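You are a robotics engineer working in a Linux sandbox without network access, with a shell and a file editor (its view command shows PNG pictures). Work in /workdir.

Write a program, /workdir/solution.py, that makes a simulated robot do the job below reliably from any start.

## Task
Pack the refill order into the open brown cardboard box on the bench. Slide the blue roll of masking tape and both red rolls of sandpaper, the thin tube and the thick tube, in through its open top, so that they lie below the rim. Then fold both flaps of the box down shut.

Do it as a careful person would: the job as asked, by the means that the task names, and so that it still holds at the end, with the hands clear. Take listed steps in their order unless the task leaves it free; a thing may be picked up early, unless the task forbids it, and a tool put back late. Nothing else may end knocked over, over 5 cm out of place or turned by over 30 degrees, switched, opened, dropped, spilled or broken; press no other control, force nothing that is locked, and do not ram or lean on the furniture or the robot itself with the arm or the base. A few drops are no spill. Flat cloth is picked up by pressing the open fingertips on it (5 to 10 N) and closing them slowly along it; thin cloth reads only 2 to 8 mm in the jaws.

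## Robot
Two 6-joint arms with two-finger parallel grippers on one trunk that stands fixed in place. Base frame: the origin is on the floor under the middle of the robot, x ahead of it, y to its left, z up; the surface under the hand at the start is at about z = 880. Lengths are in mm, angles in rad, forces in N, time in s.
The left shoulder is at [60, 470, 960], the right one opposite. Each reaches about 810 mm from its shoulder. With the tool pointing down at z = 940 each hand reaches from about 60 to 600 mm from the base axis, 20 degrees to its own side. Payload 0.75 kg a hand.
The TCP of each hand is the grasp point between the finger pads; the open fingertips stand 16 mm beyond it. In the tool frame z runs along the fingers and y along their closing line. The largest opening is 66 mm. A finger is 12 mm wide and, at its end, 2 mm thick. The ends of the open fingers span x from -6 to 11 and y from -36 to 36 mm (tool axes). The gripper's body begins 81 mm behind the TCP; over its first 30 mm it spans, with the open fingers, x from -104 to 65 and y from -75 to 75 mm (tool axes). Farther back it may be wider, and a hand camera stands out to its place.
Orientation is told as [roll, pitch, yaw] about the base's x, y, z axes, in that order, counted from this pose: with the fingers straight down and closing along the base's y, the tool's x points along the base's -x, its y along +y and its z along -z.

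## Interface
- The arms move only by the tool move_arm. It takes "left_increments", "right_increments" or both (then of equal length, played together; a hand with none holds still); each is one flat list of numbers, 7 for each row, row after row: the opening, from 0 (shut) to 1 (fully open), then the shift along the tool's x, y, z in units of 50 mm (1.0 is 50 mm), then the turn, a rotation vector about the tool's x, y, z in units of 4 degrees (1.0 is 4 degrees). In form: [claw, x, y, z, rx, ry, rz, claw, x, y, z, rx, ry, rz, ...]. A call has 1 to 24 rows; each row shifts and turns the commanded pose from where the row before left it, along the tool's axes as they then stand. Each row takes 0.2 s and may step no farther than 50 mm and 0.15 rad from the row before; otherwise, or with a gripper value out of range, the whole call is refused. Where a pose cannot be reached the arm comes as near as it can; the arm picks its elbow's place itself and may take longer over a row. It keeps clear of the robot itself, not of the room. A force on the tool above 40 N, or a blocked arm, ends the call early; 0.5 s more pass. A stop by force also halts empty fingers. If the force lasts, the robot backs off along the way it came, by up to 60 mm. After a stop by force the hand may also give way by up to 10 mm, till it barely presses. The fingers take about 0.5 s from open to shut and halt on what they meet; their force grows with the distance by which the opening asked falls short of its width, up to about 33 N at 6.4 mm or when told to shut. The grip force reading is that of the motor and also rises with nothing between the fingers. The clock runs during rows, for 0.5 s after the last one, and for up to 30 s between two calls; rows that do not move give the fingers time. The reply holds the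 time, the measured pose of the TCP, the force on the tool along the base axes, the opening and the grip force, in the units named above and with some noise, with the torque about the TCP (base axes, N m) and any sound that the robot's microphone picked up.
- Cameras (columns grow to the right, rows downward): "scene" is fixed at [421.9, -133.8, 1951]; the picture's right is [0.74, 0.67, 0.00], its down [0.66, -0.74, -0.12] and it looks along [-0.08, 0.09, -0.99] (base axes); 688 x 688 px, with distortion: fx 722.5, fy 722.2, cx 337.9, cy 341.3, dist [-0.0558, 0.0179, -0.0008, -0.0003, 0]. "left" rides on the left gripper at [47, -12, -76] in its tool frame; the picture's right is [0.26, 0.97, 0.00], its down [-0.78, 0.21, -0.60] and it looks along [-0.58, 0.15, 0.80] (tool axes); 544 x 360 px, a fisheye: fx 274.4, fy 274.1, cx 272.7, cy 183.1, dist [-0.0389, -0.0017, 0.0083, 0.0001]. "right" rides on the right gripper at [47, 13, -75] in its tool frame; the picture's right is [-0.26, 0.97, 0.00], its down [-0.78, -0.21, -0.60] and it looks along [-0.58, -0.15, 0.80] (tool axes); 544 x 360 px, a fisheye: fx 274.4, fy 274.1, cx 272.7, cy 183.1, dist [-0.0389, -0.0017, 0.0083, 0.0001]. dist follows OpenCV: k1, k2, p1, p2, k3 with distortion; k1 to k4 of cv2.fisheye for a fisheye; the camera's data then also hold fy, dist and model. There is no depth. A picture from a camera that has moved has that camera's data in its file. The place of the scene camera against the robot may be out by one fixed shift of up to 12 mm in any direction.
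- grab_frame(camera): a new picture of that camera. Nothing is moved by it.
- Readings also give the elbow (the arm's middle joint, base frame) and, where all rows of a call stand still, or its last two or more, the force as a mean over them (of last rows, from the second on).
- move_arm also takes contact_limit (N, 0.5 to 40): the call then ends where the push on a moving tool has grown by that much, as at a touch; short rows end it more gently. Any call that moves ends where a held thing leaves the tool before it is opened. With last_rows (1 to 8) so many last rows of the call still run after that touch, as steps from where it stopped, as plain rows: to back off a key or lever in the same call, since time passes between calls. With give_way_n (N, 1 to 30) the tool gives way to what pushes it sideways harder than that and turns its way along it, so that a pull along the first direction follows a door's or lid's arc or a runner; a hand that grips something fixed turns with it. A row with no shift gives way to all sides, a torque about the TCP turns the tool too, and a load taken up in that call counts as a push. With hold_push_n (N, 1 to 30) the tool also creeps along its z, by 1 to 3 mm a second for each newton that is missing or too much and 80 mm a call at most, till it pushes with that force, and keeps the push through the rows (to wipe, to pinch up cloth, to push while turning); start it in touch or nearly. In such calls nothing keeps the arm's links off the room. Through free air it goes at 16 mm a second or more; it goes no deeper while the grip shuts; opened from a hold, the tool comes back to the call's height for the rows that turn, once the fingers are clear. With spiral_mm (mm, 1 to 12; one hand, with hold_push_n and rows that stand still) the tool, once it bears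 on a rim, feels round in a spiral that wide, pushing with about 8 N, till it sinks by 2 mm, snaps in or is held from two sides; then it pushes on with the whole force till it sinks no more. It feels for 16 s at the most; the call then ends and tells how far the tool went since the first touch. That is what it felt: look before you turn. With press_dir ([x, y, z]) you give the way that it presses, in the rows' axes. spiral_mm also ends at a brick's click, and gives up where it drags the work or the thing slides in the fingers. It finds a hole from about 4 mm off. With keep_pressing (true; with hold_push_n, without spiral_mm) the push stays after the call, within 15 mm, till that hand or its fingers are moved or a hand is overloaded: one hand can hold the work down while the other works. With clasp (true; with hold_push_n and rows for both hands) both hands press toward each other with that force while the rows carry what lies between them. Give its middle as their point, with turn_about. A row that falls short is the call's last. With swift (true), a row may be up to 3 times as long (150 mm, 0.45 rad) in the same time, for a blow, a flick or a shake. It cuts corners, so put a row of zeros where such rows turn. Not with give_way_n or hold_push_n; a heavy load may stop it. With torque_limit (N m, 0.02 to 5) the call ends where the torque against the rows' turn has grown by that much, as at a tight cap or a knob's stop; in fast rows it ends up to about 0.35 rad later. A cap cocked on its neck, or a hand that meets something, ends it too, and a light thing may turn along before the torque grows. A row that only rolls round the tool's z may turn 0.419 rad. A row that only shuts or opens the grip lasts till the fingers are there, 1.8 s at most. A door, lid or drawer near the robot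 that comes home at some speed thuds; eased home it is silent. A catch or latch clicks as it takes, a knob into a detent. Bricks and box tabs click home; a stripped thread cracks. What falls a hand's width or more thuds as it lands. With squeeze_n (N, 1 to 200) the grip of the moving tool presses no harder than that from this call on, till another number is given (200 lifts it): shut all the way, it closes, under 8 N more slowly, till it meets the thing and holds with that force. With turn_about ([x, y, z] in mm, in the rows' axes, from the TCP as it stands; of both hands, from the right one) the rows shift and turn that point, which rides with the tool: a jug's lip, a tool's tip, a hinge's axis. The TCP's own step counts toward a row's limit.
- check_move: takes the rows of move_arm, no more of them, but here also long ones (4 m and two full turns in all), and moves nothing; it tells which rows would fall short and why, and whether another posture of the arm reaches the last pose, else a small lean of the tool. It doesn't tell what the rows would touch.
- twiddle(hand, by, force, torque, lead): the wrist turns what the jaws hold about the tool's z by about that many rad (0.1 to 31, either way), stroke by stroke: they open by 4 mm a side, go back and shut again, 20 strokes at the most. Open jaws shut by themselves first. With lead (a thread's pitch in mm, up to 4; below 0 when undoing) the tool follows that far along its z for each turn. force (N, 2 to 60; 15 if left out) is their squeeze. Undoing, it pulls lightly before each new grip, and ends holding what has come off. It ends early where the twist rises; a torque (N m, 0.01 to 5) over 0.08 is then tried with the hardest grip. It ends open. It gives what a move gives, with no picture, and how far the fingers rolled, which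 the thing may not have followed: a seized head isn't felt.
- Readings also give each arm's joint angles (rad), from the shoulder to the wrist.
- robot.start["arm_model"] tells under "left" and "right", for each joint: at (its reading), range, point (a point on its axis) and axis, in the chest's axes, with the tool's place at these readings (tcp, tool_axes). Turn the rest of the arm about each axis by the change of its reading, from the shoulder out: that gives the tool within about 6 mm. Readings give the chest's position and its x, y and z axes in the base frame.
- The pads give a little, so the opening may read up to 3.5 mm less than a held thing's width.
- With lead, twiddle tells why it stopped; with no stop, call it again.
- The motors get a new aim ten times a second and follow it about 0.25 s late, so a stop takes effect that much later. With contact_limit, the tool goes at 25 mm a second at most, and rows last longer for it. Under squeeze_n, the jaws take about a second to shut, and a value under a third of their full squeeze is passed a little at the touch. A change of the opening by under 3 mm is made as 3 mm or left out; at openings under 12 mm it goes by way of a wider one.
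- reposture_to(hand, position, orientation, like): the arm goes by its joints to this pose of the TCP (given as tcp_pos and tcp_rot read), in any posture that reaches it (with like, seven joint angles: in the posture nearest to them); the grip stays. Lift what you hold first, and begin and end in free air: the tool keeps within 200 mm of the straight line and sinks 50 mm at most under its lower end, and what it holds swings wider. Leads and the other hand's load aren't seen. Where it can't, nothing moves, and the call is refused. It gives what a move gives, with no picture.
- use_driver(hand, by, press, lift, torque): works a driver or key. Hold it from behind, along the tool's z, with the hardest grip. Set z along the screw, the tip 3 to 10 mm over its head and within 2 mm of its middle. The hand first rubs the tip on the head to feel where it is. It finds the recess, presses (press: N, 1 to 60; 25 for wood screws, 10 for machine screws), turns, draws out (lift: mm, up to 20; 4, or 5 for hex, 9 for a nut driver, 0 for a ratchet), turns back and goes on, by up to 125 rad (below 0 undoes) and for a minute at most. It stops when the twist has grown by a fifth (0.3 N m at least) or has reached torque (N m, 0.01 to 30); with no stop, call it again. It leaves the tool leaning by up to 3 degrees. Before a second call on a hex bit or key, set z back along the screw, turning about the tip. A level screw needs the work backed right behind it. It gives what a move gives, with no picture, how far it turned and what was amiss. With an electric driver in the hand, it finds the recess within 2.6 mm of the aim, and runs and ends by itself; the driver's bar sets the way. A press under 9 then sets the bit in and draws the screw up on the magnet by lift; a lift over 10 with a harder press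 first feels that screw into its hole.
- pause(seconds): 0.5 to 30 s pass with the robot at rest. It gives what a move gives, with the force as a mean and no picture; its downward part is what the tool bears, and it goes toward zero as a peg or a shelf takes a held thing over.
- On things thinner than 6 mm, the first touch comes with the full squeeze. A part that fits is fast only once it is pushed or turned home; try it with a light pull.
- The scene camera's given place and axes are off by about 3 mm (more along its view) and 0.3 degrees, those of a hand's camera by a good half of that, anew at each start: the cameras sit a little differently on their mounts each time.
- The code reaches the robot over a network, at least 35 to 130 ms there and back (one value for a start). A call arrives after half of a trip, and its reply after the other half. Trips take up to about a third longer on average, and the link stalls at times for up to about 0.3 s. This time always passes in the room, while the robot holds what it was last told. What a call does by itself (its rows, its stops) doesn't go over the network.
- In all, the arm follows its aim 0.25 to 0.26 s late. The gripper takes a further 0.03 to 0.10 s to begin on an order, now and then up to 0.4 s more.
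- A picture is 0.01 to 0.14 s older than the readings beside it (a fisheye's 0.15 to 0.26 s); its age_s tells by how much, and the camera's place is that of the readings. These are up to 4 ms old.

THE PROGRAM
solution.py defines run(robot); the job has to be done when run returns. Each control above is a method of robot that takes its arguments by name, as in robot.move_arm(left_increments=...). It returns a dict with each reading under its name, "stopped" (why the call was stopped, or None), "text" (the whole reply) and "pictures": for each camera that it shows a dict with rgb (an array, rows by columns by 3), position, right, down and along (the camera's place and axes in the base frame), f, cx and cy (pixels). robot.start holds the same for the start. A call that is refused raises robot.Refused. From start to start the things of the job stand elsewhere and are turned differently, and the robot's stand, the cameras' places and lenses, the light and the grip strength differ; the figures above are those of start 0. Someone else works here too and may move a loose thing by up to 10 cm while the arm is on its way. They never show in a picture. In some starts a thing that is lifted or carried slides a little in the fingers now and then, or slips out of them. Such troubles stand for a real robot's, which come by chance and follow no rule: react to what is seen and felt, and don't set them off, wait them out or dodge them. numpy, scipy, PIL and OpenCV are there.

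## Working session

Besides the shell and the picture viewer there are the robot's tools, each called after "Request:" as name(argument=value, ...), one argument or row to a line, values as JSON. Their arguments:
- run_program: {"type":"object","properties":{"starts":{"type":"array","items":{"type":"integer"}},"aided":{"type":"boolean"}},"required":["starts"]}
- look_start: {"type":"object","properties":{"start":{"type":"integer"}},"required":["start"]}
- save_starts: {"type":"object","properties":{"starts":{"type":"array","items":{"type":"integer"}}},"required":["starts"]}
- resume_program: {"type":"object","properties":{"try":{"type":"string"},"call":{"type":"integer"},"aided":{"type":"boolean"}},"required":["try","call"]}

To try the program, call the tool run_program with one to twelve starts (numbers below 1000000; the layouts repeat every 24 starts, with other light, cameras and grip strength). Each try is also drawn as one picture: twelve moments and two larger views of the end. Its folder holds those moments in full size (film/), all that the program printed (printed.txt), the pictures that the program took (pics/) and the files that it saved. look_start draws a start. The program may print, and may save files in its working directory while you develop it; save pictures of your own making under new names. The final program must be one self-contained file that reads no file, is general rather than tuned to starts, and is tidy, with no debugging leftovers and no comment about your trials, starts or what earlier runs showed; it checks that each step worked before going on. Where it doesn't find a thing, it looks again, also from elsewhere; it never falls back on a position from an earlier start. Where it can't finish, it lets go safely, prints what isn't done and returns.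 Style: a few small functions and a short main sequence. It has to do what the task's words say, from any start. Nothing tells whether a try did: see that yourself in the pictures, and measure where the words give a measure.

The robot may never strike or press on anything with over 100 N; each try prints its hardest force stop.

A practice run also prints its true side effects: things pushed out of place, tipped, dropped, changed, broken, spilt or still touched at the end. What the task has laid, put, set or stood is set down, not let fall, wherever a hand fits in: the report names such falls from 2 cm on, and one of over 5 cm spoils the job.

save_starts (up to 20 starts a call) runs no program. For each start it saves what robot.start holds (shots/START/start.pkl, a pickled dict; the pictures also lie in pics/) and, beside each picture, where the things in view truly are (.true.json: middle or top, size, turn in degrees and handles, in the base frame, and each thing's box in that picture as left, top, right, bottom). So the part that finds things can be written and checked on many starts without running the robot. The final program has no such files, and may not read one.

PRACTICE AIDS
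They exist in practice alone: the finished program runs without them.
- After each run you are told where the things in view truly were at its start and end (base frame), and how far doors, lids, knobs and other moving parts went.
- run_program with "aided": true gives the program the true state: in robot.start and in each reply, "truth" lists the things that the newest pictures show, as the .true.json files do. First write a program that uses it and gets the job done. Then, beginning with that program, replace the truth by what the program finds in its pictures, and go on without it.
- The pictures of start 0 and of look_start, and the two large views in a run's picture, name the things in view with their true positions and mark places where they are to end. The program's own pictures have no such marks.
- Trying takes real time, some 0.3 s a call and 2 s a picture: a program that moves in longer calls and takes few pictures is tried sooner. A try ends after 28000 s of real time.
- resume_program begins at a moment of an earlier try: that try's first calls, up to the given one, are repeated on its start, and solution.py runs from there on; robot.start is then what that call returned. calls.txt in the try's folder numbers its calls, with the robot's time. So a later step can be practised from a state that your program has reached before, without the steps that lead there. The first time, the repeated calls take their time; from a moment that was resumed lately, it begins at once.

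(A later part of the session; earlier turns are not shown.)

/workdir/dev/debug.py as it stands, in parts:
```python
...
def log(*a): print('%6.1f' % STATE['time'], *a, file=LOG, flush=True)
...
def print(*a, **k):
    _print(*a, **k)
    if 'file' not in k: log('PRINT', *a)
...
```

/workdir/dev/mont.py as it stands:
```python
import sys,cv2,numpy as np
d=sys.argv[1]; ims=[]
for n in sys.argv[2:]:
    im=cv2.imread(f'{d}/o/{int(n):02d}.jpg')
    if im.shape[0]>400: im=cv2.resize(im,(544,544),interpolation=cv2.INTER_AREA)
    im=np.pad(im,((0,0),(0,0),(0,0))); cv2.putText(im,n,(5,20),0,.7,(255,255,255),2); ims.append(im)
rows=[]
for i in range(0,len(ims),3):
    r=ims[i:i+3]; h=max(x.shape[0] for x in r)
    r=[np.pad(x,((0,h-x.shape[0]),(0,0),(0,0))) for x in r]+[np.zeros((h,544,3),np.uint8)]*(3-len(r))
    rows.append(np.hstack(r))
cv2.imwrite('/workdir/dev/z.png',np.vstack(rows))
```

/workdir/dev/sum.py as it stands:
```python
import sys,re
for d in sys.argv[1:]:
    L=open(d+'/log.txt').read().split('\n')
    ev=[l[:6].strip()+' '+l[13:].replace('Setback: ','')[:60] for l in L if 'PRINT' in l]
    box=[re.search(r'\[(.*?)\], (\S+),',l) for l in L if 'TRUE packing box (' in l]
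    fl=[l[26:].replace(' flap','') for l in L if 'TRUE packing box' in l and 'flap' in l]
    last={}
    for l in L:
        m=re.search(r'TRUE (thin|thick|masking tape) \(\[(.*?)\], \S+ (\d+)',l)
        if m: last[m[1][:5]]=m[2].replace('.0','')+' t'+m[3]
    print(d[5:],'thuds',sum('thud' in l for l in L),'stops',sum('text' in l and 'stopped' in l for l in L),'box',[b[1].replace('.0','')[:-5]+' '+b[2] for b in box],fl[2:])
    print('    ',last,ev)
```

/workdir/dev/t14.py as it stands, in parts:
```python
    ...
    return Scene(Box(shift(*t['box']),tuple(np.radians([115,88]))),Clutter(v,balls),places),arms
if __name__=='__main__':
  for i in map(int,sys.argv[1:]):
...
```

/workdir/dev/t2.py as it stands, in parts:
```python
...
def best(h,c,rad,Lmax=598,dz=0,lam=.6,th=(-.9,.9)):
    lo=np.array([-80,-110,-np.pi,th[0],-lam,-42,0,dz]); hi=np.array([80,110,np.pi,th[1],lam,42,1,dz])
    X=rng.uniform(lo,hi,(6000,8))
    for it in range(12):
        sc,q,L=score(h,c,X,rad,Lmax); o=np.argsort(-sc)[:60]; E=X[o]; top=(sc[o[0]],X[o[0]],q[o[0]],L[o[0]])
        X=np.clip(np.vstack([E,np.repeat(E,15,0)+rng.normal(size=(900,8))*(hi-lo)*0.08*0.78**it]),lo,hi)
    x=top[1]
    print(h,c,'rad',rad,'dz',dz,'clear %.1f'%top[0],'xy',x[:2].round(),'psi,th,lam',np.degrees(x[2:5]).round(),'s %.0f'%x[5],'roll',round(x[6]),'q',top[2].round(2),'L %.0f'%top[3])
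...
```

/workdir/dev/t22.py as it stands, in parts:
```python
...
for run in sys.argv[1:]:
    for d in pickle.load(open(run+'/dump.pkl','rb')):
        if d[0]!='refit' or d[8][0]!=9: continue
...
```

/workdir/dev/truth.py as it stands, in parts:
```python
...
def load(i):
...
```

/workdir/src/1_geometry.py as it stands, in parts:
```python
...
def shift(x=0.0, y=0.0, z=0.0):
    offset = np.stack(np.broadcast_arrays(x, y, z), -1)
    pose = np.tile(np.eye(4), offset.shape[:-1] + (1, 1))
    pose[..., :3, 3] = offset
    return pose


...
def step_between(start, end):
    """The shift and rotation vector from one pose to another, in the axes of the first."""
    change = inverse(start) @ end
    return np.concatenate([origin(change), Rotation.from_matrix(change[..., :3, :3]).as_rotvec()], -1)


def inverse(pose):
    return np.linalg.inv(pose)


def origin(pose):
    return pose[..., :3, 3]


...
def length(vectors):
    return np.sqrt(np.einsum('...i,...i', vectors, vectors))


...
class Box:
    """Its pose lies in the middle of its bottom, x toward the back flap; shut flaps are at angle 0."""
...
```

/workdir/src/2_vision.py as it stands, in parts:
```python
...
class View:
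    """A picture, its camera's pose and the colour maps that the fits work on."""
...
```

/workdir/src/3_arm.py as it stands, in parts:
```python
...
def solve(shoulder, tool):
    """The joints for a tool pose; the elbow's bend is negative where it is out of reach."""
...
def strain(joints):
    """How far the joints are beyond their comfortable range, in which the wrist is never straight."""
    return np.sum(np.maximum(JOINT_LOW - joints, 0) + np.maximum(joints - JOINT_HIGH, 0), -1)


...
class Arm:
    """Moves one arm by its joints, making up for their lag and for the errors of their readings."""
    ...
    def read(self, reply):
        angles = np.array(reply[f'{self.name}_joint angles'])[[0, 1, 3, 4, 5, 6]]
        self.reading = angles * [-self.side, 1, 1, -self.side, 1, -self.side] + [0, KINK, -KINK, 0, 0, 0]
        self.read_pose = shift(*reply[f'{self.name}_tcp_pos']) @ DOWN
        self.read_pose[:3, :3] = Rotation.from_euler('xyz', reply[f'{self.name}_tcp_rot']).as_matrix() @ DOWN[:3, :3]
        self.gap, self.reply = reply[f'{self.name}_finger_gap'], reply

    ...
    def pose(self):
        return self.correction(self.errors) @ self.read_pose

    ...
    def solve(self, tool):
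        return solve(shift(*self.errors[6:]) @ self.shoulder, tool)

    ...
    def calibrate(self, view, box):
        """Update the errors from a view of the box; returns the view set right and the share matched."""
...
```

```bash
cd /workdir; python dev/sum.py runs/015_start{24,26,36,43}; awk '/== pack the thick/,0' runs/015_start36/log.txt | grep -v "  go [lr]\|== \|  grip\| box \|flaps\|found [rt][oh][li][ln]" | head -34 | cut -c1-185; grep -n "TRUE packing box back" -B4 runs/015_start36/log.txt | tail -6 | cut -c1-180
```

```text
015_start24 thuds 3 stops 1 box ['470, 20 -90.0', '471, 20 -90.0'] ['front -0.0', 'back -0.0']
     {'thin': '495, -43, 897 t90', 'thick': '434, 25, 904 t90', 'maski': '502, 78, 896 t0'} ['86.3 the roll of masking tape is no longer where it was.', '296.1 the thin sandpaper tube slipped out of the fingers.', '788.2 Done: all three things are in the box and both flaps are shu']
015_start26 thuds 1 stops 8 box ['470, 70 -90.0'] ['front 119.0', 'front -0.0', 'back -0.0']
     {'thin': '530, 10, 897 t90', 'thick': '454, 30, 904 t90', 'maski': '505, 130, 896 t0'} ['213.4 the thin sandpaper tube slipped out of the fingers.', '726.6 Done: all three things are in the box and both flaps are shu']
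015_start36 thuds 0 stops 0 box ['470, -30 -90.0', '472, -29 -89.0'] ['front 115.1', 'back 101.0']
     {'thin': '533, -69, 897 t90', 'thick': '621, -156, 937 t0', 'maski': '505, 43, 896 t0'} ['379.6 the thick sandpaper tube does not stay in its place.', '467.0 the thick sandpaper tube is no longer where it was.', '555.8 the thick sandpaper tube does not stay in its place.', '629.4 the thick sandpaper tube is no longer where it was.', '703.9 the thick sandpaper tube is no longer where it was.', '793.7 the thick sandpaper tube does not stay in its place.', '847.8 Not done: the thick sandpaper tube is not in the box; the fr']
015_start43 thuds 1 stops 0 box ['470, 20 -90.0', '471, 20 -90.0'] ['front -0.0', 'back -0.0']
     {'thin': '500, -37, 897 t90', 'thick': '428, 26, 904 t90', 'maski': '502, 76, 896 t0'} ['454.7 the thick sandpaper tube is no longer where it was.', '694.7 Done: all three things are in the box and both flaps are shu']
 326.6   plan thick r 0.31 at [-22.5 -36.7] [-77.   -4.7  -7.6] 20.0 walls [28. 20. 23.] things 15 strain 0.00 pickcost 0.19 1.7s
 345.0   refit pic 25 thick [225.5 -88.6 900.7] axis [  -7. -100.   -0.] by [-48.5  -2.7   0.7] [-0.   0.  -3.5] matched 0.44 of 0.76 OK
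 345.0   plan thick r 0.28 at [-18.4 -24.8] [125.4  -2.4  20.6] 7.0 walls [28. 20. 31.] things 20 strain 0.00 pickcost 0.19 1.6s
 359.5   refit pic 26 thick [182.6 -58.6 871.5] axis [  7. 100.   0.] by [-43.   30.  -29.2] [ 0. -0.  0.] matched 0.52 of 0.83 OK
 359.5   plan thick r 2.60 at [ -8.2 -37.5] [-57.4   6.6  -2.1] 11.0 walls [27. 15. 29.] things 19 strain 0.00 pickcost 2.44 1.9s
 376.1   refit pic 27 thick [183.8 -63.4 878.1] axis [  -6. -100.   -0.] by [ 1.2 -4.8  6.7] [-0.   0.   0.5] matched 0.48 of 0.78 OK
 379.6   refit pic 28 thick [180.  -68.3 903.2] axis [  -8. -100.   -0.] by [-3.8 -4.9 25.1] [-0.  -0.  -0.9] matched 0.33 of 0.42 OK
 379.6 PRINT Setback: the thick sandpaper tube does not stay in its place.
 396.6   cal l pic 30 share 0.51 [ 0.4  0.2  0.1  1.6  0.8 -1.2] [ 14.6 -10.8  -0.3] left over [ 0.4 -0.4  0.2]
 403.4   cal l pic 31 share 0.49 [ 0.4  0.   0.1  1.6  0.9 -1.3] [ 15.5 -10.3  -0.8] left over [ 0.   1.1 -0.2]
 417.7   cal r pic 32 share 0.43 [ 0.6 -0.1  0.4 -1.3  3.7 -0.1] [-4.3 -1.8 -0.1] left over [0.3 0.9 0.4]
 424.6   cal r pic 33 share 0.25 [ 0.6 -0.1  0.4 -1.3  3.7 -0.1] [-4.3 -1.8 -0.1] left over [ 7.7 -2.7  1.2]
 434.2   found thick None [0.5] 3.3s
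 434.2   found thick [ 275.9 -417.4  900. ] axis [ -1. 100.   0.] [0.5, 0.1, 0.49, 0.44] 2.2s
 434.2   plan thick r 0.28 at [-18.4 -25.3] [125.7  -2.4  19.9] 7.0 walls [28. 20. 30.] things 20 strain 0.00 pickcost 0.19 1.6s
 451.4   refit pic 34 thick [ 224.9 -363.8  916. ] axis [  -8. -100.   -0.] by [-51.   53.6  16. ] [-0.  -0.  -5.1] matched 0.33 of 0.64 OK
 451.4   plan thick r 0.28 at [-18.3 -25.7] [125.6  -2.2  20.2] 7.0 walls [28. 20. 31.] things 20 strain 0.00 pickcost 0.19 1.7s
 459.6   refit pic 35 thick [ 200.5 -312.7  920.2] axis [  -8. -100.   -0.] by [-24.4  51.1   4.1] [0.  0.  0.1] matched 0.33 of 0.61 OK
 459.6   plan thick r 0.28 at [-18.3 -25.4] [125.7  -2.4  19.9] 7.0 walls [28. 20. 30.] things 20 strain 0.00 pickcost 0.19 1.5s
 467.0   refit pic 36 thick [ 177.2 -297.6  890.2] axis [  -7. -100.   -0.] by [-23.3  15.1 -30. ] [0.  0.  0.1] matched 0.34 of 0.77 NONE
 467.0 PRINT Setback: the thick sandpaper tube is no longer where it was.
 482.7   cal l pic 38 share 0.51 [ 0.2  0.1  0.1  1.7  0.9 -1.3] [ 15.5 -10.4  -0.5] left over [ 0.4 -0.4  0.3]
 489.5   cal l pic 39 share 0.47 [ 0.2 -0.   0.1  1.7  1.  -1.5] [16.6 -9.6 -1. ] left over [ 0.1  1.4 -0.1]
 506.1   cal r pic 40 share 0.41 [ 0.6 -0.4  0.1 -1.   4.  -0.4] [-4.1 -1.8  0.2] left over [-0.2 -0.1  0.6]
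 512.8   cal r pic 41 share 0.23 [ 0.6 -0.4  0.1 -1.   4.  -0.4] [-4.1 -1.8  0.2] left over [ 4.   0.9 -0.7]
 521.8   found thick None [0.5] 4.0s
 521.8   found thick [ 276.5 -415.8  900. ] axis [  0. 100.   0.] [0.5, 0.14, 0.49, 0.45] 2.7s
 521.8   plan thick r 0.28 at [-18.  -23.8] [125.8  -3.2  18.9] 4.0 walls [29. 20. 31.] things 21 strain 0.00 pickcost 0.19 1.9s
 540.8   refit pic 42 thick [ 226.4 -361.8  918.7] axis [  -8. -100.   -0.] by [-50.1  54.   18.7] [ 0.  -0.  -4.1] matched 0.34 of 0.64 OK
 540.8   plan thick r 0.28 at [-18.1 -24. ] [125.7  -3.   19.2] 5.0 walls [28. 20. 31.] things 21 strain 0.00 pickcost 0.19 2.0s
 548.7   refit pic 43 thick [ 200.8 -308.7  923.2] axis [  -7. -100.   -0.] by [-25.6  53.1   4.5] [ 0.  -0.   0.4] matched 0.33 of 0.60 OK
 548.7   plan thick r 0.28 at [-18.1 -24. ] [125.7  -3.   19.2] 5.0 walls [28. 20. 31.] things 21 strain 0.00 pickcost 0.19 1.7s
 555.8   refit pic 44 thick [ 177.7 -269.4  893.2] axis [-18. -98.  -0.] by [-23.2  39.3 -30. ] [ 0.   0.  -6.3] matched 0.32 of 0.48 OK
 555.8 PRINT Setback: the thick sandpaper tube does not stay in its place.
--
110- 282.1   go r [ 279. -480. 1163.] err [-4.7 -1.4  9.1] dq [-0.1 -1.1 -1.  -0.2  0.8 -0.4] lag [ 0.1  1.2  0.   0.1 -0.4 -0.5] F [11.5, 0.9, 10.4] gap 37.9 el 1.43
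111- 282.1   TRUE thin ([533.0, -69.0, 897.0], -157.0, 90)
112- 282.1   TRUE masking tape ([505.0, 43.0, 896.0], -13.0, 0)
113- 282.1   TRUE packing box front flap 115.1
114: 282.1   TRUE packing box back flap 101.0
```

```bash
cd /workdir; python dev/mont.py runs/015_start36 20 23 24 25 26 32; sed -n '60,122p' runs/015_start36/log.txt | sed 's/dq.*F/F/' | cut -c1-170
```

```text
 150.9   go l [ 429.   90. 1155.] err [-1.1  2.2  3.1] F [-18.2, 14.7, -15.3] gap 30.5 el 0.60
 152.0   cal l pic 11 share 0.50 [ 0.6  0.2  0.2  1.8  0.6 -0.9] [ 12.5 -11.8   0.2] left over [ 0.6 -0.3 -0. ]
 157.7   go l [ 376.   42. 1152.] err [-0.4 -0.6  0.4] F [-5.1, 11.4, -5.8] gap 30.5 el 0.63
 158.8   cal l pic 12 share 0.49 [ 0.6  0.1  0.2  1.7  0.8 -1.1] [ 13.6 -11.1  -0.4] left over [ 0.1  1.2 -0.1]
 166.7   go l [ 303.  457. 1159.] err [-3.1 -1.6  4.4] F [10.8, -1.8, 9.3] gap 30.5 el 1.45
 172.2   go r [ 423. -150. 1159.] err [ 0.8 -2.3  0.5] F [-18.5, -14.3, -14.9] gap 66.0 el 0.64
 173.3   cal r pic 13 share 0.32 [-0.3 -0.   1.   0.9  1.7 -1.8] [-8.2 -8.7 -1. ] left over [-3.8  0.6  3.8]
 178.9   go r [ 380. -105. 1157.] err [ 0.1  0.4 -1.5] F [-7.4, -10.9, -8.2] gap 66.0 el 0.66
 180.0   cal r pic 14 share 0.29 [-0.3 -0.   1.   0.9  1.7 -1.8] [-8.2 -8.7 -1. ] left over [14.4  1.5 -6.8]
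 187.6   go r [ 287. -476. 1158.] err [3.  2.6 4.6] F [11.3, 1.4, 10.2] gap 66.0 el 1.43
 187.6   flaps [115.   87.5] -> [115.   87.5] 3 1.1s
 187.6   found roll  [525.1  26.8 892.5] axis [  0.   0. 100.] [0.95] 4.4s
 187.6   found thin  [ 459.9 -303.3  893. ] axis [  1. 100.   0.] [0.92] 4.4s
 187.6   found thick [ 638.5 -159.7  937.5] axis [  0.   0. 100.] [0.75] 4.4s
 187.6 == pack the thin sandpaper tube
 187.6 == line_up right the thin sandpaper tube
 187.6   plan thin  r 1.87 at [ 33.5 -50.4] [126.8 -11.5   8.7] 30.0 walls [34. 17. 17.] things 11 strain 0.00 pickcost 0.15 4.6s
 199.0   grip r 56.0 55.9 0.1
 204.2   go r [ 459. -316. 1007.] err [ 0.3  1.  -1.5] F [-11.1, -4.3, -2.2] gap 55.9 el 1.14
 205.4   refit pic 15 thin  [ 407.6 -295.4  882.9] axis [  -3. -100.   -0.] by [-52.3   7.9 -10.1] [-0.  -0.  -1.2] matched 0.70 of 0.79 OK
 205.4 == line_up right the thin sandpaper tube
 205.4   plan thin  r 2.83 at [ 34.1 -49.6] [127.  -13.9   3.7] 24.0 walls [35. 16. 17.] things 11 strain 0.00 pickcost 1.11 4.0s
 211.2   grip r 56.0 55.9 0.0
 214.7   go r [ 406. -311. 1000.] err [-0.7  1.6  0.9] F [4.9, 1.0, 6.6] gap 55.9 el 1.40
 215.8   refit pic 16 thin  [ 408.1 -299.3  879. ] axis [  -5. -100.   -0.] by [ 0.6 -3.9 -3.9] [ 0.   0.  -1.5] matched 0.72 of 0.79 OK
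 218.2   go r [ 409. -320.  952.] err [ 1.2 -0.2 -0. ] F [1.2, 1.8, 6.7] gap 55.9 el 1.53
 219.3   refit pic 17 thin  [ 413.3 -302.1  881.6] axis [  -7. -100.   -0.] by [ 5.2 -2.8  2.6] [ 0.   0.  -1.1] matched 0.65 of 0.72 OK
 221.8   go r [ 412. -324.  900.] err [-0.9  1.6  0.7] F [2.4, 2.2, 6.6] gap 55.9 el 1.62
 222.6   go r [ 411. -325.  894.] err [-1.6  1.2 -0.2] F [2.8, 3.0, 6.6] gap 55.9 el 1.63
 223.4   go r [ 411. -325.  893.] err [-1.   1.1  2.9] F [-1.3, 0.0, 9.7] gap 56.2 el 1.63
 224.5   go r [ 412. -325.  893.] err [0.2 1.4 4.5] F [-21.2, -7.7, 13.5] gap 57.1 el 1.62
 228.0   grip r 0 24.5 13.0
 229.8   go r [ 416. -324.  924.] err [-0.9  0.2 -6.7] F [7.6, 4.3, -4.9] gap 24.5 el 1.62
 245.1   go r [ 498.  -79. 1089.] err [  1.9   0.1 -16.6] F [-16.2, -15.0, -10.1] gap 24.5 el 0.57
 246.2   TRUE thin ([523.0, -71.0, 1095.0], -142.0, 97)
 246.2   refit pic 18 thin  [ 512.6  -87.  1079.5] axis [-59.  81.  -1.] by [-8.6 -1.2  4.1] [ 1.2  1.9 -0.2] matched 0.54 of 0.73 OK
 246.2   cal r pic 18 share 0.24 [-0.3 -0.   1.   0.9  1.7 -1.8] [-8.2 -8.7 -1. ] left over [-11.9  -1.8   2.5]
 246.2   plan thin  r 1.78 at [ 28.9 -45.2] [127.5 -11.   16.3] 14.0 walls [32. 14. 21.] things 9 strain 0.00 pickcost 0.00 0.8s
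 246.2   box pic 19 [490.  -37.5 880. ] 0.2 [115.   87.5] 0.55 1.0s
 246.2 == set_down right 
 254.6   go r [ 502.  -75. 1051.] err [-0.3  0.9 -5.8] F [-14.6, -10.9, -4.3] gap 24.2 el 0.40
 256.0   go r [ 506.  -73. 1023.] err [-0.2  0.5  1.9] F [0.3, 0.8, 4.9] gap 24.2 el 0.40
 258.1   go r [509. -70. 975.] err [ 0.9  1.2 -2.6] F [-26.8, -21.7, -9.7] gap 24.2 el 0.39
 259.7   go r [510. -69. 947.] err [1.8 1.9 5.5] F [6.0, 5.5, 7.4] gap 24.2 el 0.37
 260.8   go r [504. -74. 926.] err [ -4.3  -3.2 -15.6] F [-13.7, -11.1, -1.3] gap 24.5 el 0.42
 261.8   go r [510. -71. 921.] err [1.7 1.  0.6] F [-27.0, -23.9, -5.8] gap 24.5 el 0.36
 263.1   go r [509. -72. 908.] err [ 1.5 -0.2 -2.8] F [2.5, 1.8, 5.1] gap 24.0 el 0.40
 265.0   grip r 38.0 37.9 0.1
 268.6   go r [ 505.  -76. 1040.] err [-0.8 -0.5 -4.8] F [-1.3, -1.9, -7.7] gap 37.9 el 0.40
 268.6 == survey
 282.1   go r [ 279. -480. 1163.] err [-4.7 -1.4  9.1] F [11.5, 0.9, 10.4] gap 37.9 el 1.43
 282.1   TRUE thin ([533.0, -69.0, 897.0], -157.0, 90)
 282.1   TRUE masking tape ([505.0, 43.0, 896.0], -13.0, 0)
 282.1   TRUE packing box front flap 115.1
 282.1   TRUE packing box back flap 101.0
 282.1   box pic 20 [491.9 -36.5 880. ] 0.4 [115.   87.5] 0.59 1.0s
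 289.8   go l [ 432.   89. 1151.] err [ 0.5  0.  -1.4] F [-18.1, 16.0, -13.9] gap 30.5 el 0.60
 290.9   TRUE packing box ([472.0, -29.0, 930.0], -89.0, 0)
 290.9   cal l pic 21 share 0.47 [ 0.4  0.2  0.2  1.6  0.7 -1. ] [ 13.7 -10.9  -0.2] left over [ 0.4 -0.3  0.1]
 296.6   go l [ 379.   42. 1156.] err [ 0.9 -1.2  3.8] F [-9.5, 19.1, -13.3] gap 30.5 el 0.62
 297.7   cal l pic 22 share 0.40 [ 0.5  0.1  0.2  1.7  0.9 -1.1] [ 14.6 -10.8  -0.5] left over [0.1 0.9 0.2]
 305.8   go l [ 307.  459. 1156.] err [ 0.2 -0.3  1.6] F [10.6, -1.5, 9.1] gap 30.5 el 1.45
 312.2   go r [ 425. -148. 1163.] err [ 0.5 -1.2  5.1] F [-20.4, -14.1, -18.0] gap 37.9 el 0.62
```

View /workdir/dev/z.png

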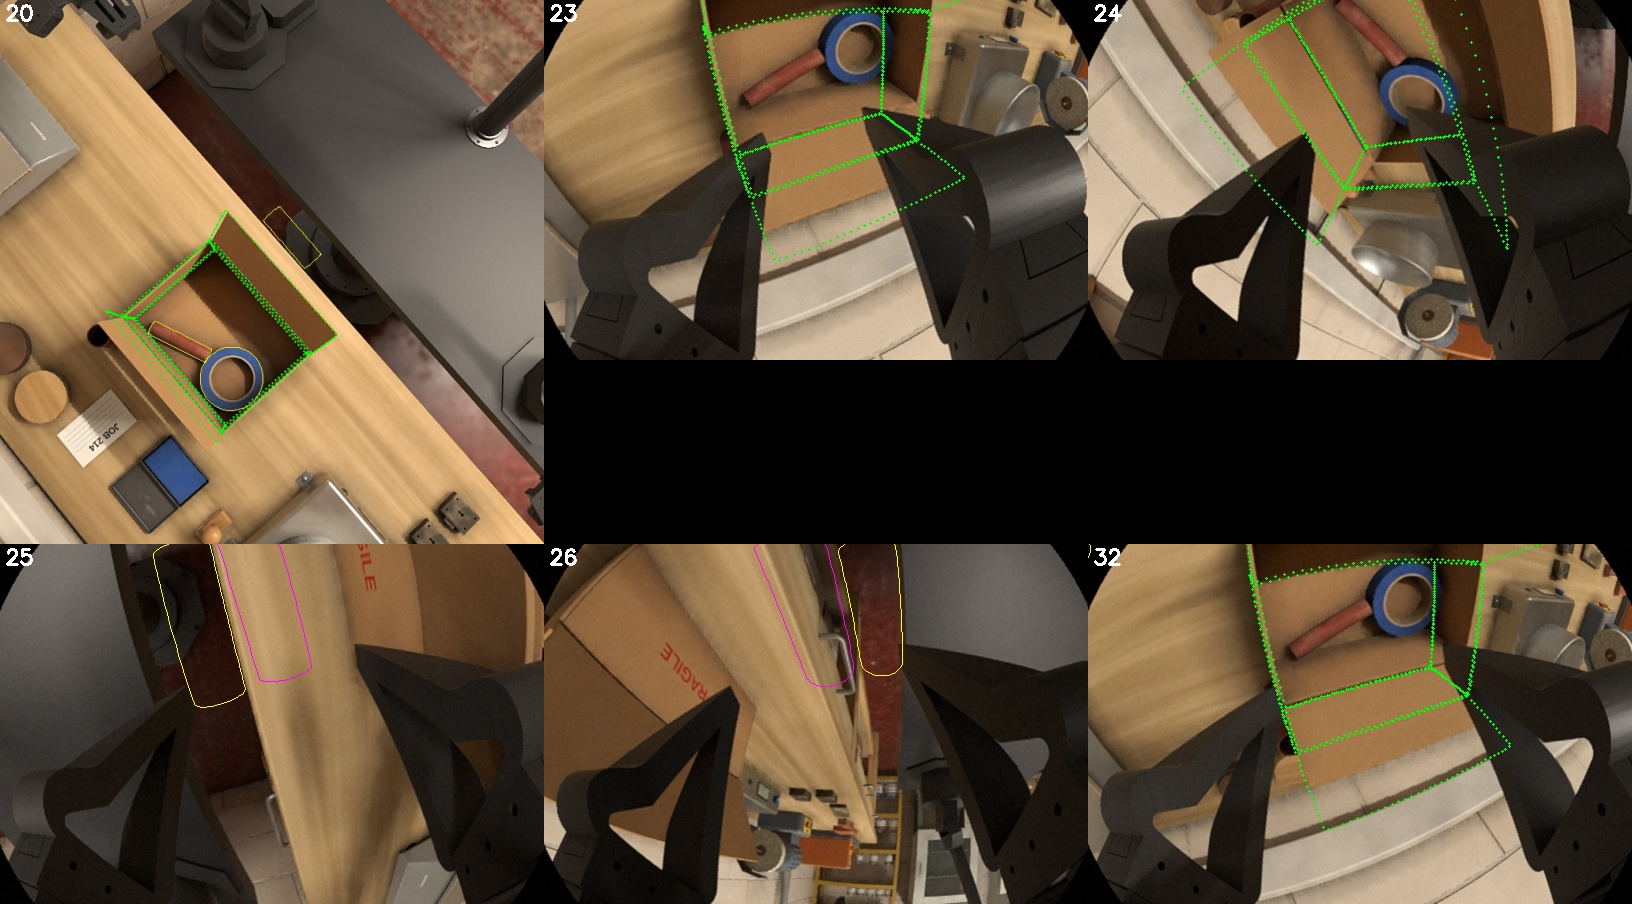

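```bash
cd /workdir; grep "  cal r\|  box" runs/015_start36/log.txt | head -9 | cut -c1-150; grep "TRUE thin" runs/015_start36/log.txt; python - <<'E'
import glob,re,numpy as np
for f in sorted(glob.glob('runs/01[2345]_start*/log.txt')):
    t=open(f).read()
    print(f[5:-8].ljust(12),*[s+' '+' '.join(x[2:] for x in re.findall(r'cal %s pic \d+ share (\S+)'%s,t)[:15]) for s in 'lr'],sep=' | ')
E
cat > dev/t23.py <<'E'
import sys,pickle,glob,time
exec(''.join(open(f).read()+'\n' for f in sorted(glob.glob('/workdir/src/*.py'))))
import json
run=sys.argv[1]; ims=[]
for n in sys.argv[2:]:
    f=glob.glob(f'{run}/pics/*')
    o=cv2.imread(f'{run}/o/{int(n):02d}.jpg'); ims.append(o)
print(sorted(f)[:12])
E
python dev/t23.py runs/015_start36 4
```

```text
   7.6   box pic 1 [489.9 -37.2 880. ] 0.1 [115.   87.5] 0.64 4.9s
  46.8   cal r pic 4 share 0.44 [-0.3 -0.   1.1  1.   1.9 -2. ] [-9.1 -9.7 -1.1] left over [-0.6 -0.6 -1. ]
  53.5   cal r pic 5 share 0.18 [-0.3 -0.   1.1  1.   1.9 -2. ] [-9.1 -9.7 -1.1] left over [5.3 2.3 1.7]
 106.8   box pic 9 [490.2 -34.7 880. ] -0.1 [115.   87.5] 0.53 0.9s
 143.1   box pic 10 [489.9 -37.4 880. ] 0.1 [115.   87.5] 0.66 1.1s
 173.3   cal r pic 13 share 0.32 [-0.3 -0.   1.   0.9  1.7 -1.8] [-8.2 -8.7 -1. ] left over [-3.8  0.6  3.8]
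 180.0   cal r pic 14 share 0.29 [-0.3 -0.   1.   0.9  1.7 -1.8] [-8.2 -8.7 -1. ] left over [14.4  1.5 -6.8]
 246.2   cal r pic 18 share 0.24 [-0.3 -0.   1.   0.9  1.7 -1.8] [-8.2 -8.7 -1. ] left over [-11.9  -1.8   2.5]
 246.2   box pic 19 [490.  -37.5 880. ] 0.2 [115.   87.5] 0.55 1.0s
   7.6   TRUE thin ([440.0, -297.0, 893.0], 0.0, 90)
 246.2   TRUE thin ([523.0, -71.0, 1095.0], -142.0, 97)
 282.1   TRUE thin ([533.0, -69.0, 897.0], -157.0, 90)
012_start10  | l 59 60 62 61 50 61 52 63 54 63 52 63 54 61 53 | r 62 60 61 54 60 63 54 61 58 60 56 64 56 63 55
012_start11  | l 65 59 56 61 55 59 55 63 52 50 44 53 46 | r 64 61 61 58 56 59 54 52 58 54 49 48 53 56
012_start2   | l 54 54 56 51 52 51 52 55 50 43 38 52 39 | r 69 67 63 63 58 58 54 58 63 59 55 50 59 55
012_start7   | l 52 51 54 44 47 45 47 45 47 43 46 43 44 46 41 | r 63 62 61 59 61 53 60 53 45 64 60 39 60 54 54
012_start8   | l 52 49 46 45 45 45 44 45 44 38 35 48 34 | r 62 59 57 56 59 54 44 53 59 52 57 47 57 48
012_start9   | l 57 53 56 54 50 51 43 52 44 46 36 51 38 | r 60 60 65 60 46 65 54 45 63 55 51 54 56 52
013_start10  | l 60 61 61 60 54 65 51 63 54 49 46 54 49 | r 60 55 58 54 34 60 52 43 57 57 42 42 51 44
013_start12  | l 59 55 61 58 50 59 48 57 50 49 40 53 48 | r 67 64 64 56 36 62 49 59 62 53 51 43 56 45
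013_start13  | l 61 56 60 52 49 51 47 52 47 46 45 52 50 | r 69 60 64 57 49 58 50 50 64 56 54 49 62 44
013_start14  | l 46 41 53 46 48 43 47 42 43 39 37 42 40 | r 56 57 59 56 57 55 52 64 56 52 50 46 47 52
013_start15  | l 56 55 59 47 50 49 47 51 47 42 36 43 40 | r 67 67 64 60 57 65 59 61 60 61 56 55 57 61
013_start16  | l 46 53 55 42 42 47 45 48 44 34 39 38 40 | r 68 67 64 64 59 61 57 49 63 59 58 52 60 55
013_start17  | l 48 47 46 44 43 45 44 46 49 37 29 46 27 | r 60 59 59 59 58 51 47 50 58 50 50 46 56 46
014_start1   | l 56 66 58 59 58 62 60 59 53 45 46 47 51 | r 64 65 66 62 65 57 57 66 60 57 53 59 52 61
014_start18  | l 52 54 55 56 49 56 51 59 52 38 39 45 33 | r 64 62 61 62 60 55 53 45 62 55 57 50 59 54
014_start19  | l 56 48 53 58 45 50 45 54 44 51 42 48 33 52 35 | r 68 57 64 59 60 51 49 57 47 41 51 52 49 47 56
014_start20  | l 59 57 54 60 47 59 49 55 43 46 37 50 38 | r 64 64 64 64 69 55 53 37 57 52 52 53 48 51
014_start21  | l 48 50 45 44 47 43 41 44 45 37 34 41 32 | r 65 60 64 59 69 55 53 52 60 54 56 48 61 55
014_start22  | l 48 49 51 45 45 46 49 43 46 38 43 41 50 | r 56 54 61 59 50 52 51 40 56 49 55 53 57 49
014_start23  | l 54 59 52 60 52 57 50 57 53 41 41 52 43 | r 54 60 53 56 59 50 46 51 60 50 52 45 53 47
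015_start24  | l 56 51 53 49 51 46 45 49 47 48 46 50 51 46 33 | r 69 62 67 63 64 57 67 51 53 59 54 54 63 60 56
015_start25  | l 54 51 48 54 51 50 49 51 46 42 39 47 48 | r 64 60 64 63 69 50 39 65 58 48 52 54 55 54
015_start26  | l 52 53 53 52 47 50 50 48 42 45 46 41 37 54 36 | r 59 62 56 59 49 40 60 51 42 35 55 53 51 47 55
015_start31  | l 51 47 39 45 49 48 48 47 52 42 41 41 43 | r 61 56 57 63 65 51 47 49 57 51 56 45 53 47
015_start36  | l 52 49 54 50 49 47 40 51 49 51 47 49 44 51 47 | r 44 18 32 29 24 34 15 43 25 41 23 42 22 40 19
015_start38  | l 55 55 45 49 48 49 52 49 49 48 44 51 49 | r 62 64 59 63 70 57 55 46 58 56 53 54 53 57
015_start43  | l 54 49 49 41 43 41 42 42 44 39 46 30 32 43 28 | r 66 61 65 58 52 60 49 61 62 57 66 58 59 49 55
015_start46  | l 57 46 42 56 45 52 44 51 42 37 41 44 39 | r 63 63 62 62 64 56 58 47 57 53 51 56 56 56
['runs/015_start36/pics/000_left.json', 'runs/015_start36/pics/000_left.png', 'runs/015_start36/pics/000_right.json', 'runs/015_start36/pics/000_right.png', 'runs/015_start36/pics/000_scene.json', 'runs/015_start36/pics/000_scene.png', 'runs/015_start36/pics/006_scene.json', 'runs/015_start36/pics/006_scene.png', 'runs/015_start36/pics/011_left.json', 'runs/015_start36/pics/011_left.png', 'runs/015_start36/pics/016_left.json', 'runs/015_start36/pics/016_left.png']
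```

```bash
cd /workdir; cat runs/015_start36/pics/011_left.json | head -c 700; echo; ls runs/015_start36/pics/*.png | wc -l; grep -c "" runs/015_start36/log.txt; ls runs/015_start36/pics/*.png | head -14 | xargs -n1 basename | tr '\n' ' '; cat dev/truth.py; python dev/mont.py runs/015_start36 4 5 13 14 18 2
```

```text
{"position": [377.6, 119.6, 1213.4], "right": [0.0151, 0.878, -0.4785], "down": [0.7731, 0.2933, 0.5625], "along": [0.6341, -0.3783, -0.6744], "f": 274.4, "cx": 272.7, "cy": 183.1, "fy": 274.1, "dist": [-0.0389, -0.0017, 0.0083, 0.0001], "model": "fisheye", "age_s": 0.226}
72
325
000_left.png 000_right.png 000_scene.png 006_scene.png 011_left.png 016_left.png 024_right.png 028_right.png 038_left.png 042_left.png 057_left.png 058_scene.png 076_scene.png 081_left.png import json
def load(i):
    s=pickle.load(open(f'/workdir/shots/{i}/start.pkl','rb')); th={}
    for c in ['scene','left','right']:
        for t in json.load(open(f'/workdir/shots/{i}/pics/000_{c}.true.json'))['things']:
            n=t['name']
            if n=='sanding sleeve': n=['thin','thick'][int(t['size'][0])//33]
            th.setdefault(n,t)
    f=th['packing box front flap']['pivot']
    th['box']=np.array([f[0]+101,f[1],880.])
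    return s,th
```

View /workdir/dev/z.png

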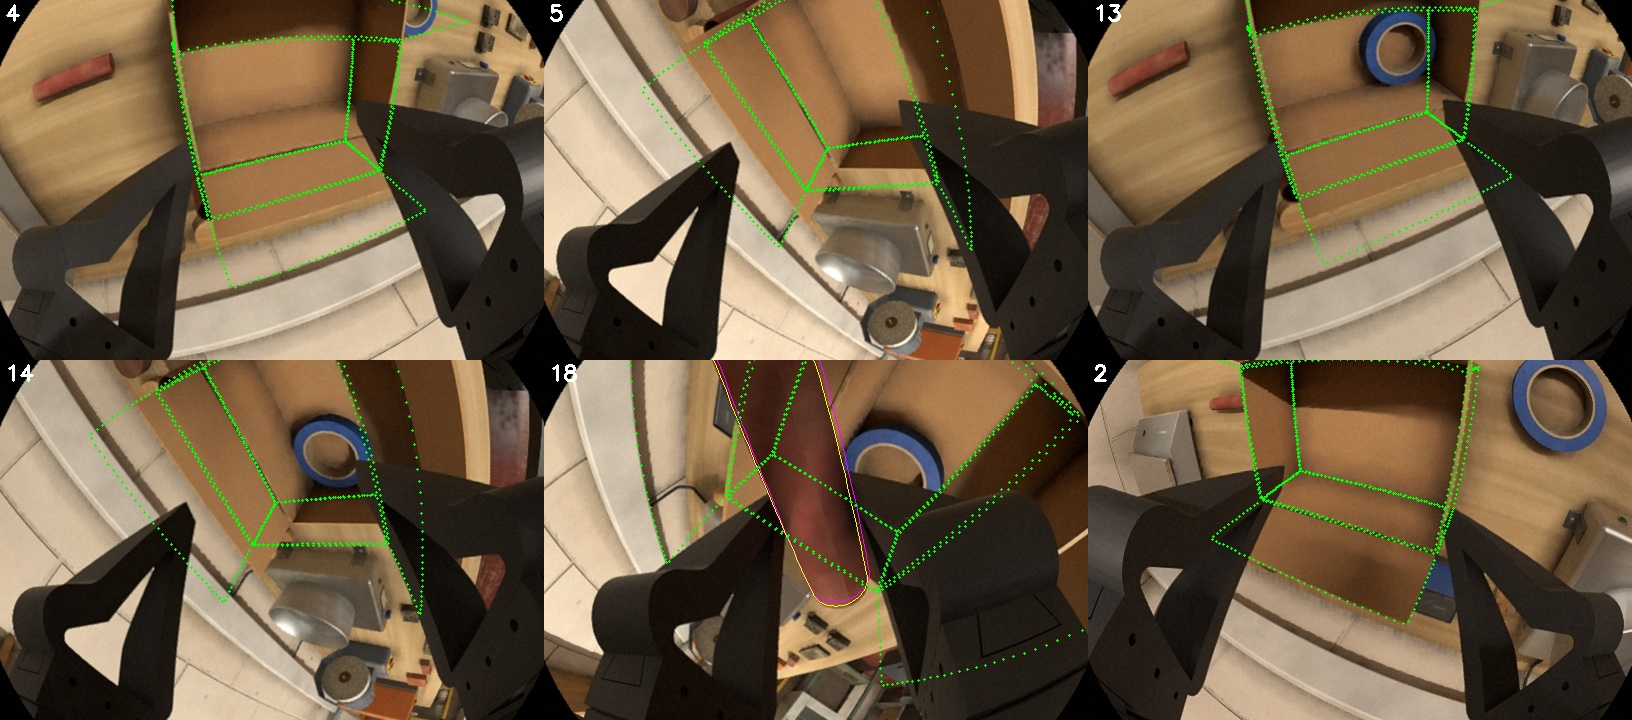

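```bash
cd /workdir; cat > dev/t24.py <<'E'
import sys,pickle,glob,time,json,os
exec(''.join(open(f).read()+'\n' for f in sorted(glob.glob('/workdir/src/*.py'))))
np.set_printoptions(suppress=True,precision=1,linewidth=200)
def mount(side):
    r,a=np.array([0.26*side,0.97,0]),np.array([-0.58,0.15*side,0.8]); r/=length(r); a-=r*(a@r); a/=length(a)
    m=shift(47,-12.5*side,-75.5); m[:3,:3]=np.array([r,np.cross(a,r),a]).T; return m
def fake_arm(pic):
    v=View(pic); best=None
    for side in (1,-1):
        tool=v.pose@inverse(mount(side)); sh=shift(60,470*side,960); q=solve(sh,tool)
        c=strain(q)+abs(q[5])*.01
        if best is None or c<best[0]: best=(c,side,tool,sh,q)
    a=Arm.__new__(Arm); _,a.side,a.read_pose,a.shoulder,a.reading=best; a.errors=np.zeros(9); a.doubt=Arm.FIRST_DOUBT
    return a,v
def cases(runs,surveys):
    for run in runs:
        D=[d for d in pickle.load(open(run+'/dump.pkl','rb')) if d[0]=='flaps']
        for k in surveys:
            _,vs,bp,fl,truth=D[k]
            if len(vs)<5: continue
            for n,(pic,vp) in enumerate(vs[1:]): yield f'{run[5:]} s{k} v{n}',pic,vp,Box(bp,fl),1 if n<2 else -1
def arm_of(pic,side):
    v=View(pic); a=Arm.__new__(Arm); a.side=side; a.read_pose=v.pose@inverse(mount(side)); a.shoulder=shift(60,470*side,960)
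    a.reading=solve(a.shoulder,a.read_pose); a.errors=np.zeros(9); a.doubt=Arm.FIRST_DOUBT
    return a,v
if __name__=='__main__':
    if os.environ.get('PATCH'): exec(open(os.environ['PATCH']).read())
    R=np.random.default_rng(int(os.environ.get('SEED',1))); bad=[]; n=0; t0=time.time()
    for name,pic,vp,box,side in cases(sys.argv[1:],eval(os.environ.get('SURVEYS','[0]'))):
        a,v=arm_of(pic,side); ang=R.uniform(0,7); off=shift(14*np.cos(ang),14*np.sin(ang))
        share=a.calibrate(v,replace(box,pose=off@box.pose)); s=step_between(off@vp,v.pose); n+=1
        if length(s[:3])>8 or length(s[3:])>.03: bad.append(f'{name} share {share:.2f} off {length(s[:3]):.0f} mm {np.degrees(length(s[3:])):.1f} deg')
    print(len(bad),'of',n,'%.2fs each'%((time.time()-t0)/n),*bad[:12],sep='\n  ' if bad else ' ')
E
export OMP_NUM_THREADS=1; python dev/t24.py runs/01[23]_start* > dev/o1.txt & python dev/t24.py runs/01[45]_start*; wait; cat dev/o1.txt
```

```text
3
  of
  56
  0.37s each
  014_start22 s0 v3 share 0.52 off 13 mm 1.7 deg
  015_start26 s0 v2 share 0.58 off 8 mm 1.7 deg
  015_start31 s0 v1 share 0.49 off 11 mm 1.5 deg
2
  of
  52
  0.37s each
  012_start7 s0 v1 share 0.51 off 8 mm 1.2 deg
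  013_start16 s0 v0 share 0.47 off 9 mm 1.8 deg
```

```bash
cd /workdir; cat > dev/t25.py <<'E'
exec(open('dev/t24.py').read().split("if __name__")[0])
if os.environ.get('PATCH'): exec(open(os.environ['PATCH']).read())
box=Box(shift(489.9,-37.2,880),tuple(np.radians([115,87.5])))
for f in ('024_right','028_right'):
    pic=json.load(open(f'runs/015_start36/pics/{f}.json')); pic['rgb']=cv2.imread(f'runs/015_start36/pics/{f}.png')[...,::-1]
    for scale in (1,1,1,1,3,3,3,3):
        a,v=arm_of(pic,-1); a.doubt=a.doubt*scale; p=v.pose.copy(); share=a.calibrate(v,box)
        print(f,scale,'%.2f'%share,origin(v.pose)-origin(p),np.degrees(step_between(p,v.pose)[3:]),np.degrees(a.errors[:6]),a.errors[6:])
E
python dev/t25.py
```

```text
024_right 1 0.61 [11.1 -4.1 -4.3] [-4.5 -0.6 -4.3] [ 0.2 -0.  -0.5 -5.4 -0.7 -3.5] [3.2 2.6 0.3]
024_right 1 0.61 [11.1 -4.1 -4.3] [-4.5 -0.6 -4.3] [ 0.2 -0.  -0.5 -5.4 -0.7 -3.5] [3.2 2.6 0.3]
024_right 1 0.44 [-12.9 -14.8  -6.9] [ 2.6 -0.1 -2. ] [-0.3 -0.   1.1  0.9  1.9 -1.9] [-9.3 -9.6 -1.2]
024_right 1 0.61 [11.1 -4.1 -4.3] [-4.5 -0.6 -4.3] [ 0.2 -0.  -0.5 -5.4 -0.7 -3.5] [3.2 2.6 0.3]
024_right 3 0.61 [10.8 -3.7 -4.1] [-4.6 -0.6 -4.3] [ 0.3 -0.  -0.5 -5.5 -0.6 -3.4] [3.5 3.1 0.4]
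024_right 3 0.44 [-15.3 -15.9  -8.4] [ 2.1  0.1 -1.6] [-0.3 -0.   1.4  0.9  0.9 -1.8] [-13.6 -12.6  -1.7]
024_right 3 0.61 [10.6 -3.7 -4. ] [-4.6 -0.6 -4.3] [ 0.3 -0.  -0.5 -5.5 -0.6 -3.4] [3.4 3.1 0.4]
024_right 3 0.61 [10.9 -3.7 -4.1] [-4.6 -0.6 -4.3] [ 0.3 -0.  -0.5 -5.5 -0.6 -3.4] [3.5 3.1 0.4]
028_right 1 0.47 [15.8 -6.8  5. ] [-0.8 -1.9 -5.1] [-0.4 -0.  -0.1 -4.2 -1.7 -3.4] [ 2.5 -0.6  0. ]
028_right 1 0.47 [15.8 -6.8  5.1] [-0.9 -1.9 -5.1] [-0.4 -0.  -0.1 -4.2 -1.7 -3.4] [ 2.5 -0.6  0. ]
028_right 1 0.47 [15.7 -6.7  5. ] [-0.8 -1.9 -5.1] [-0.4 -0.  -0.1 -4.2 -1.7 -3.4] [ 2.5 -0.6  0. ]
028_right 1 0.47 [15.8 -6.8  5.1] [-0.9 -1.9 -5.1] [-0.4 -0.  -0.1 -4.2 -1.7 -3.4] [ 2.5 -0.6  0. ]
028_right 3 0.47 [15.8 -7.1  5. ] [-0.9 -1.9 -5.1] [-0.4 -0.  -0.1 -4.2 -1.7 -3.5] [ 2.4 -1.  -0. ]
028_right 3 0.47 [15.7 -7.   5. ] [-0.9 -1.9 -5.1] [-0.4 -0.  -0.1 -4.2 -1.7 -3.5] [ 2.4 -0.9 -0. ]
028_right 3 0.47 [15.7 -7.   4.9] [-0.9 -1.9 -5.1] [-0.4 -0.  -0.1 -4.2 -1.7 -3.5] [ 2.4 -0.9 -0. ]
028_right 3 0.47 [15.8 -7.1  5. ] [-0.9 -1.9 -5.1] [-0.4 -0.  -0.1 -4.2 -1.7 -3.5] [ 2.4 -1.  -0. ]
```

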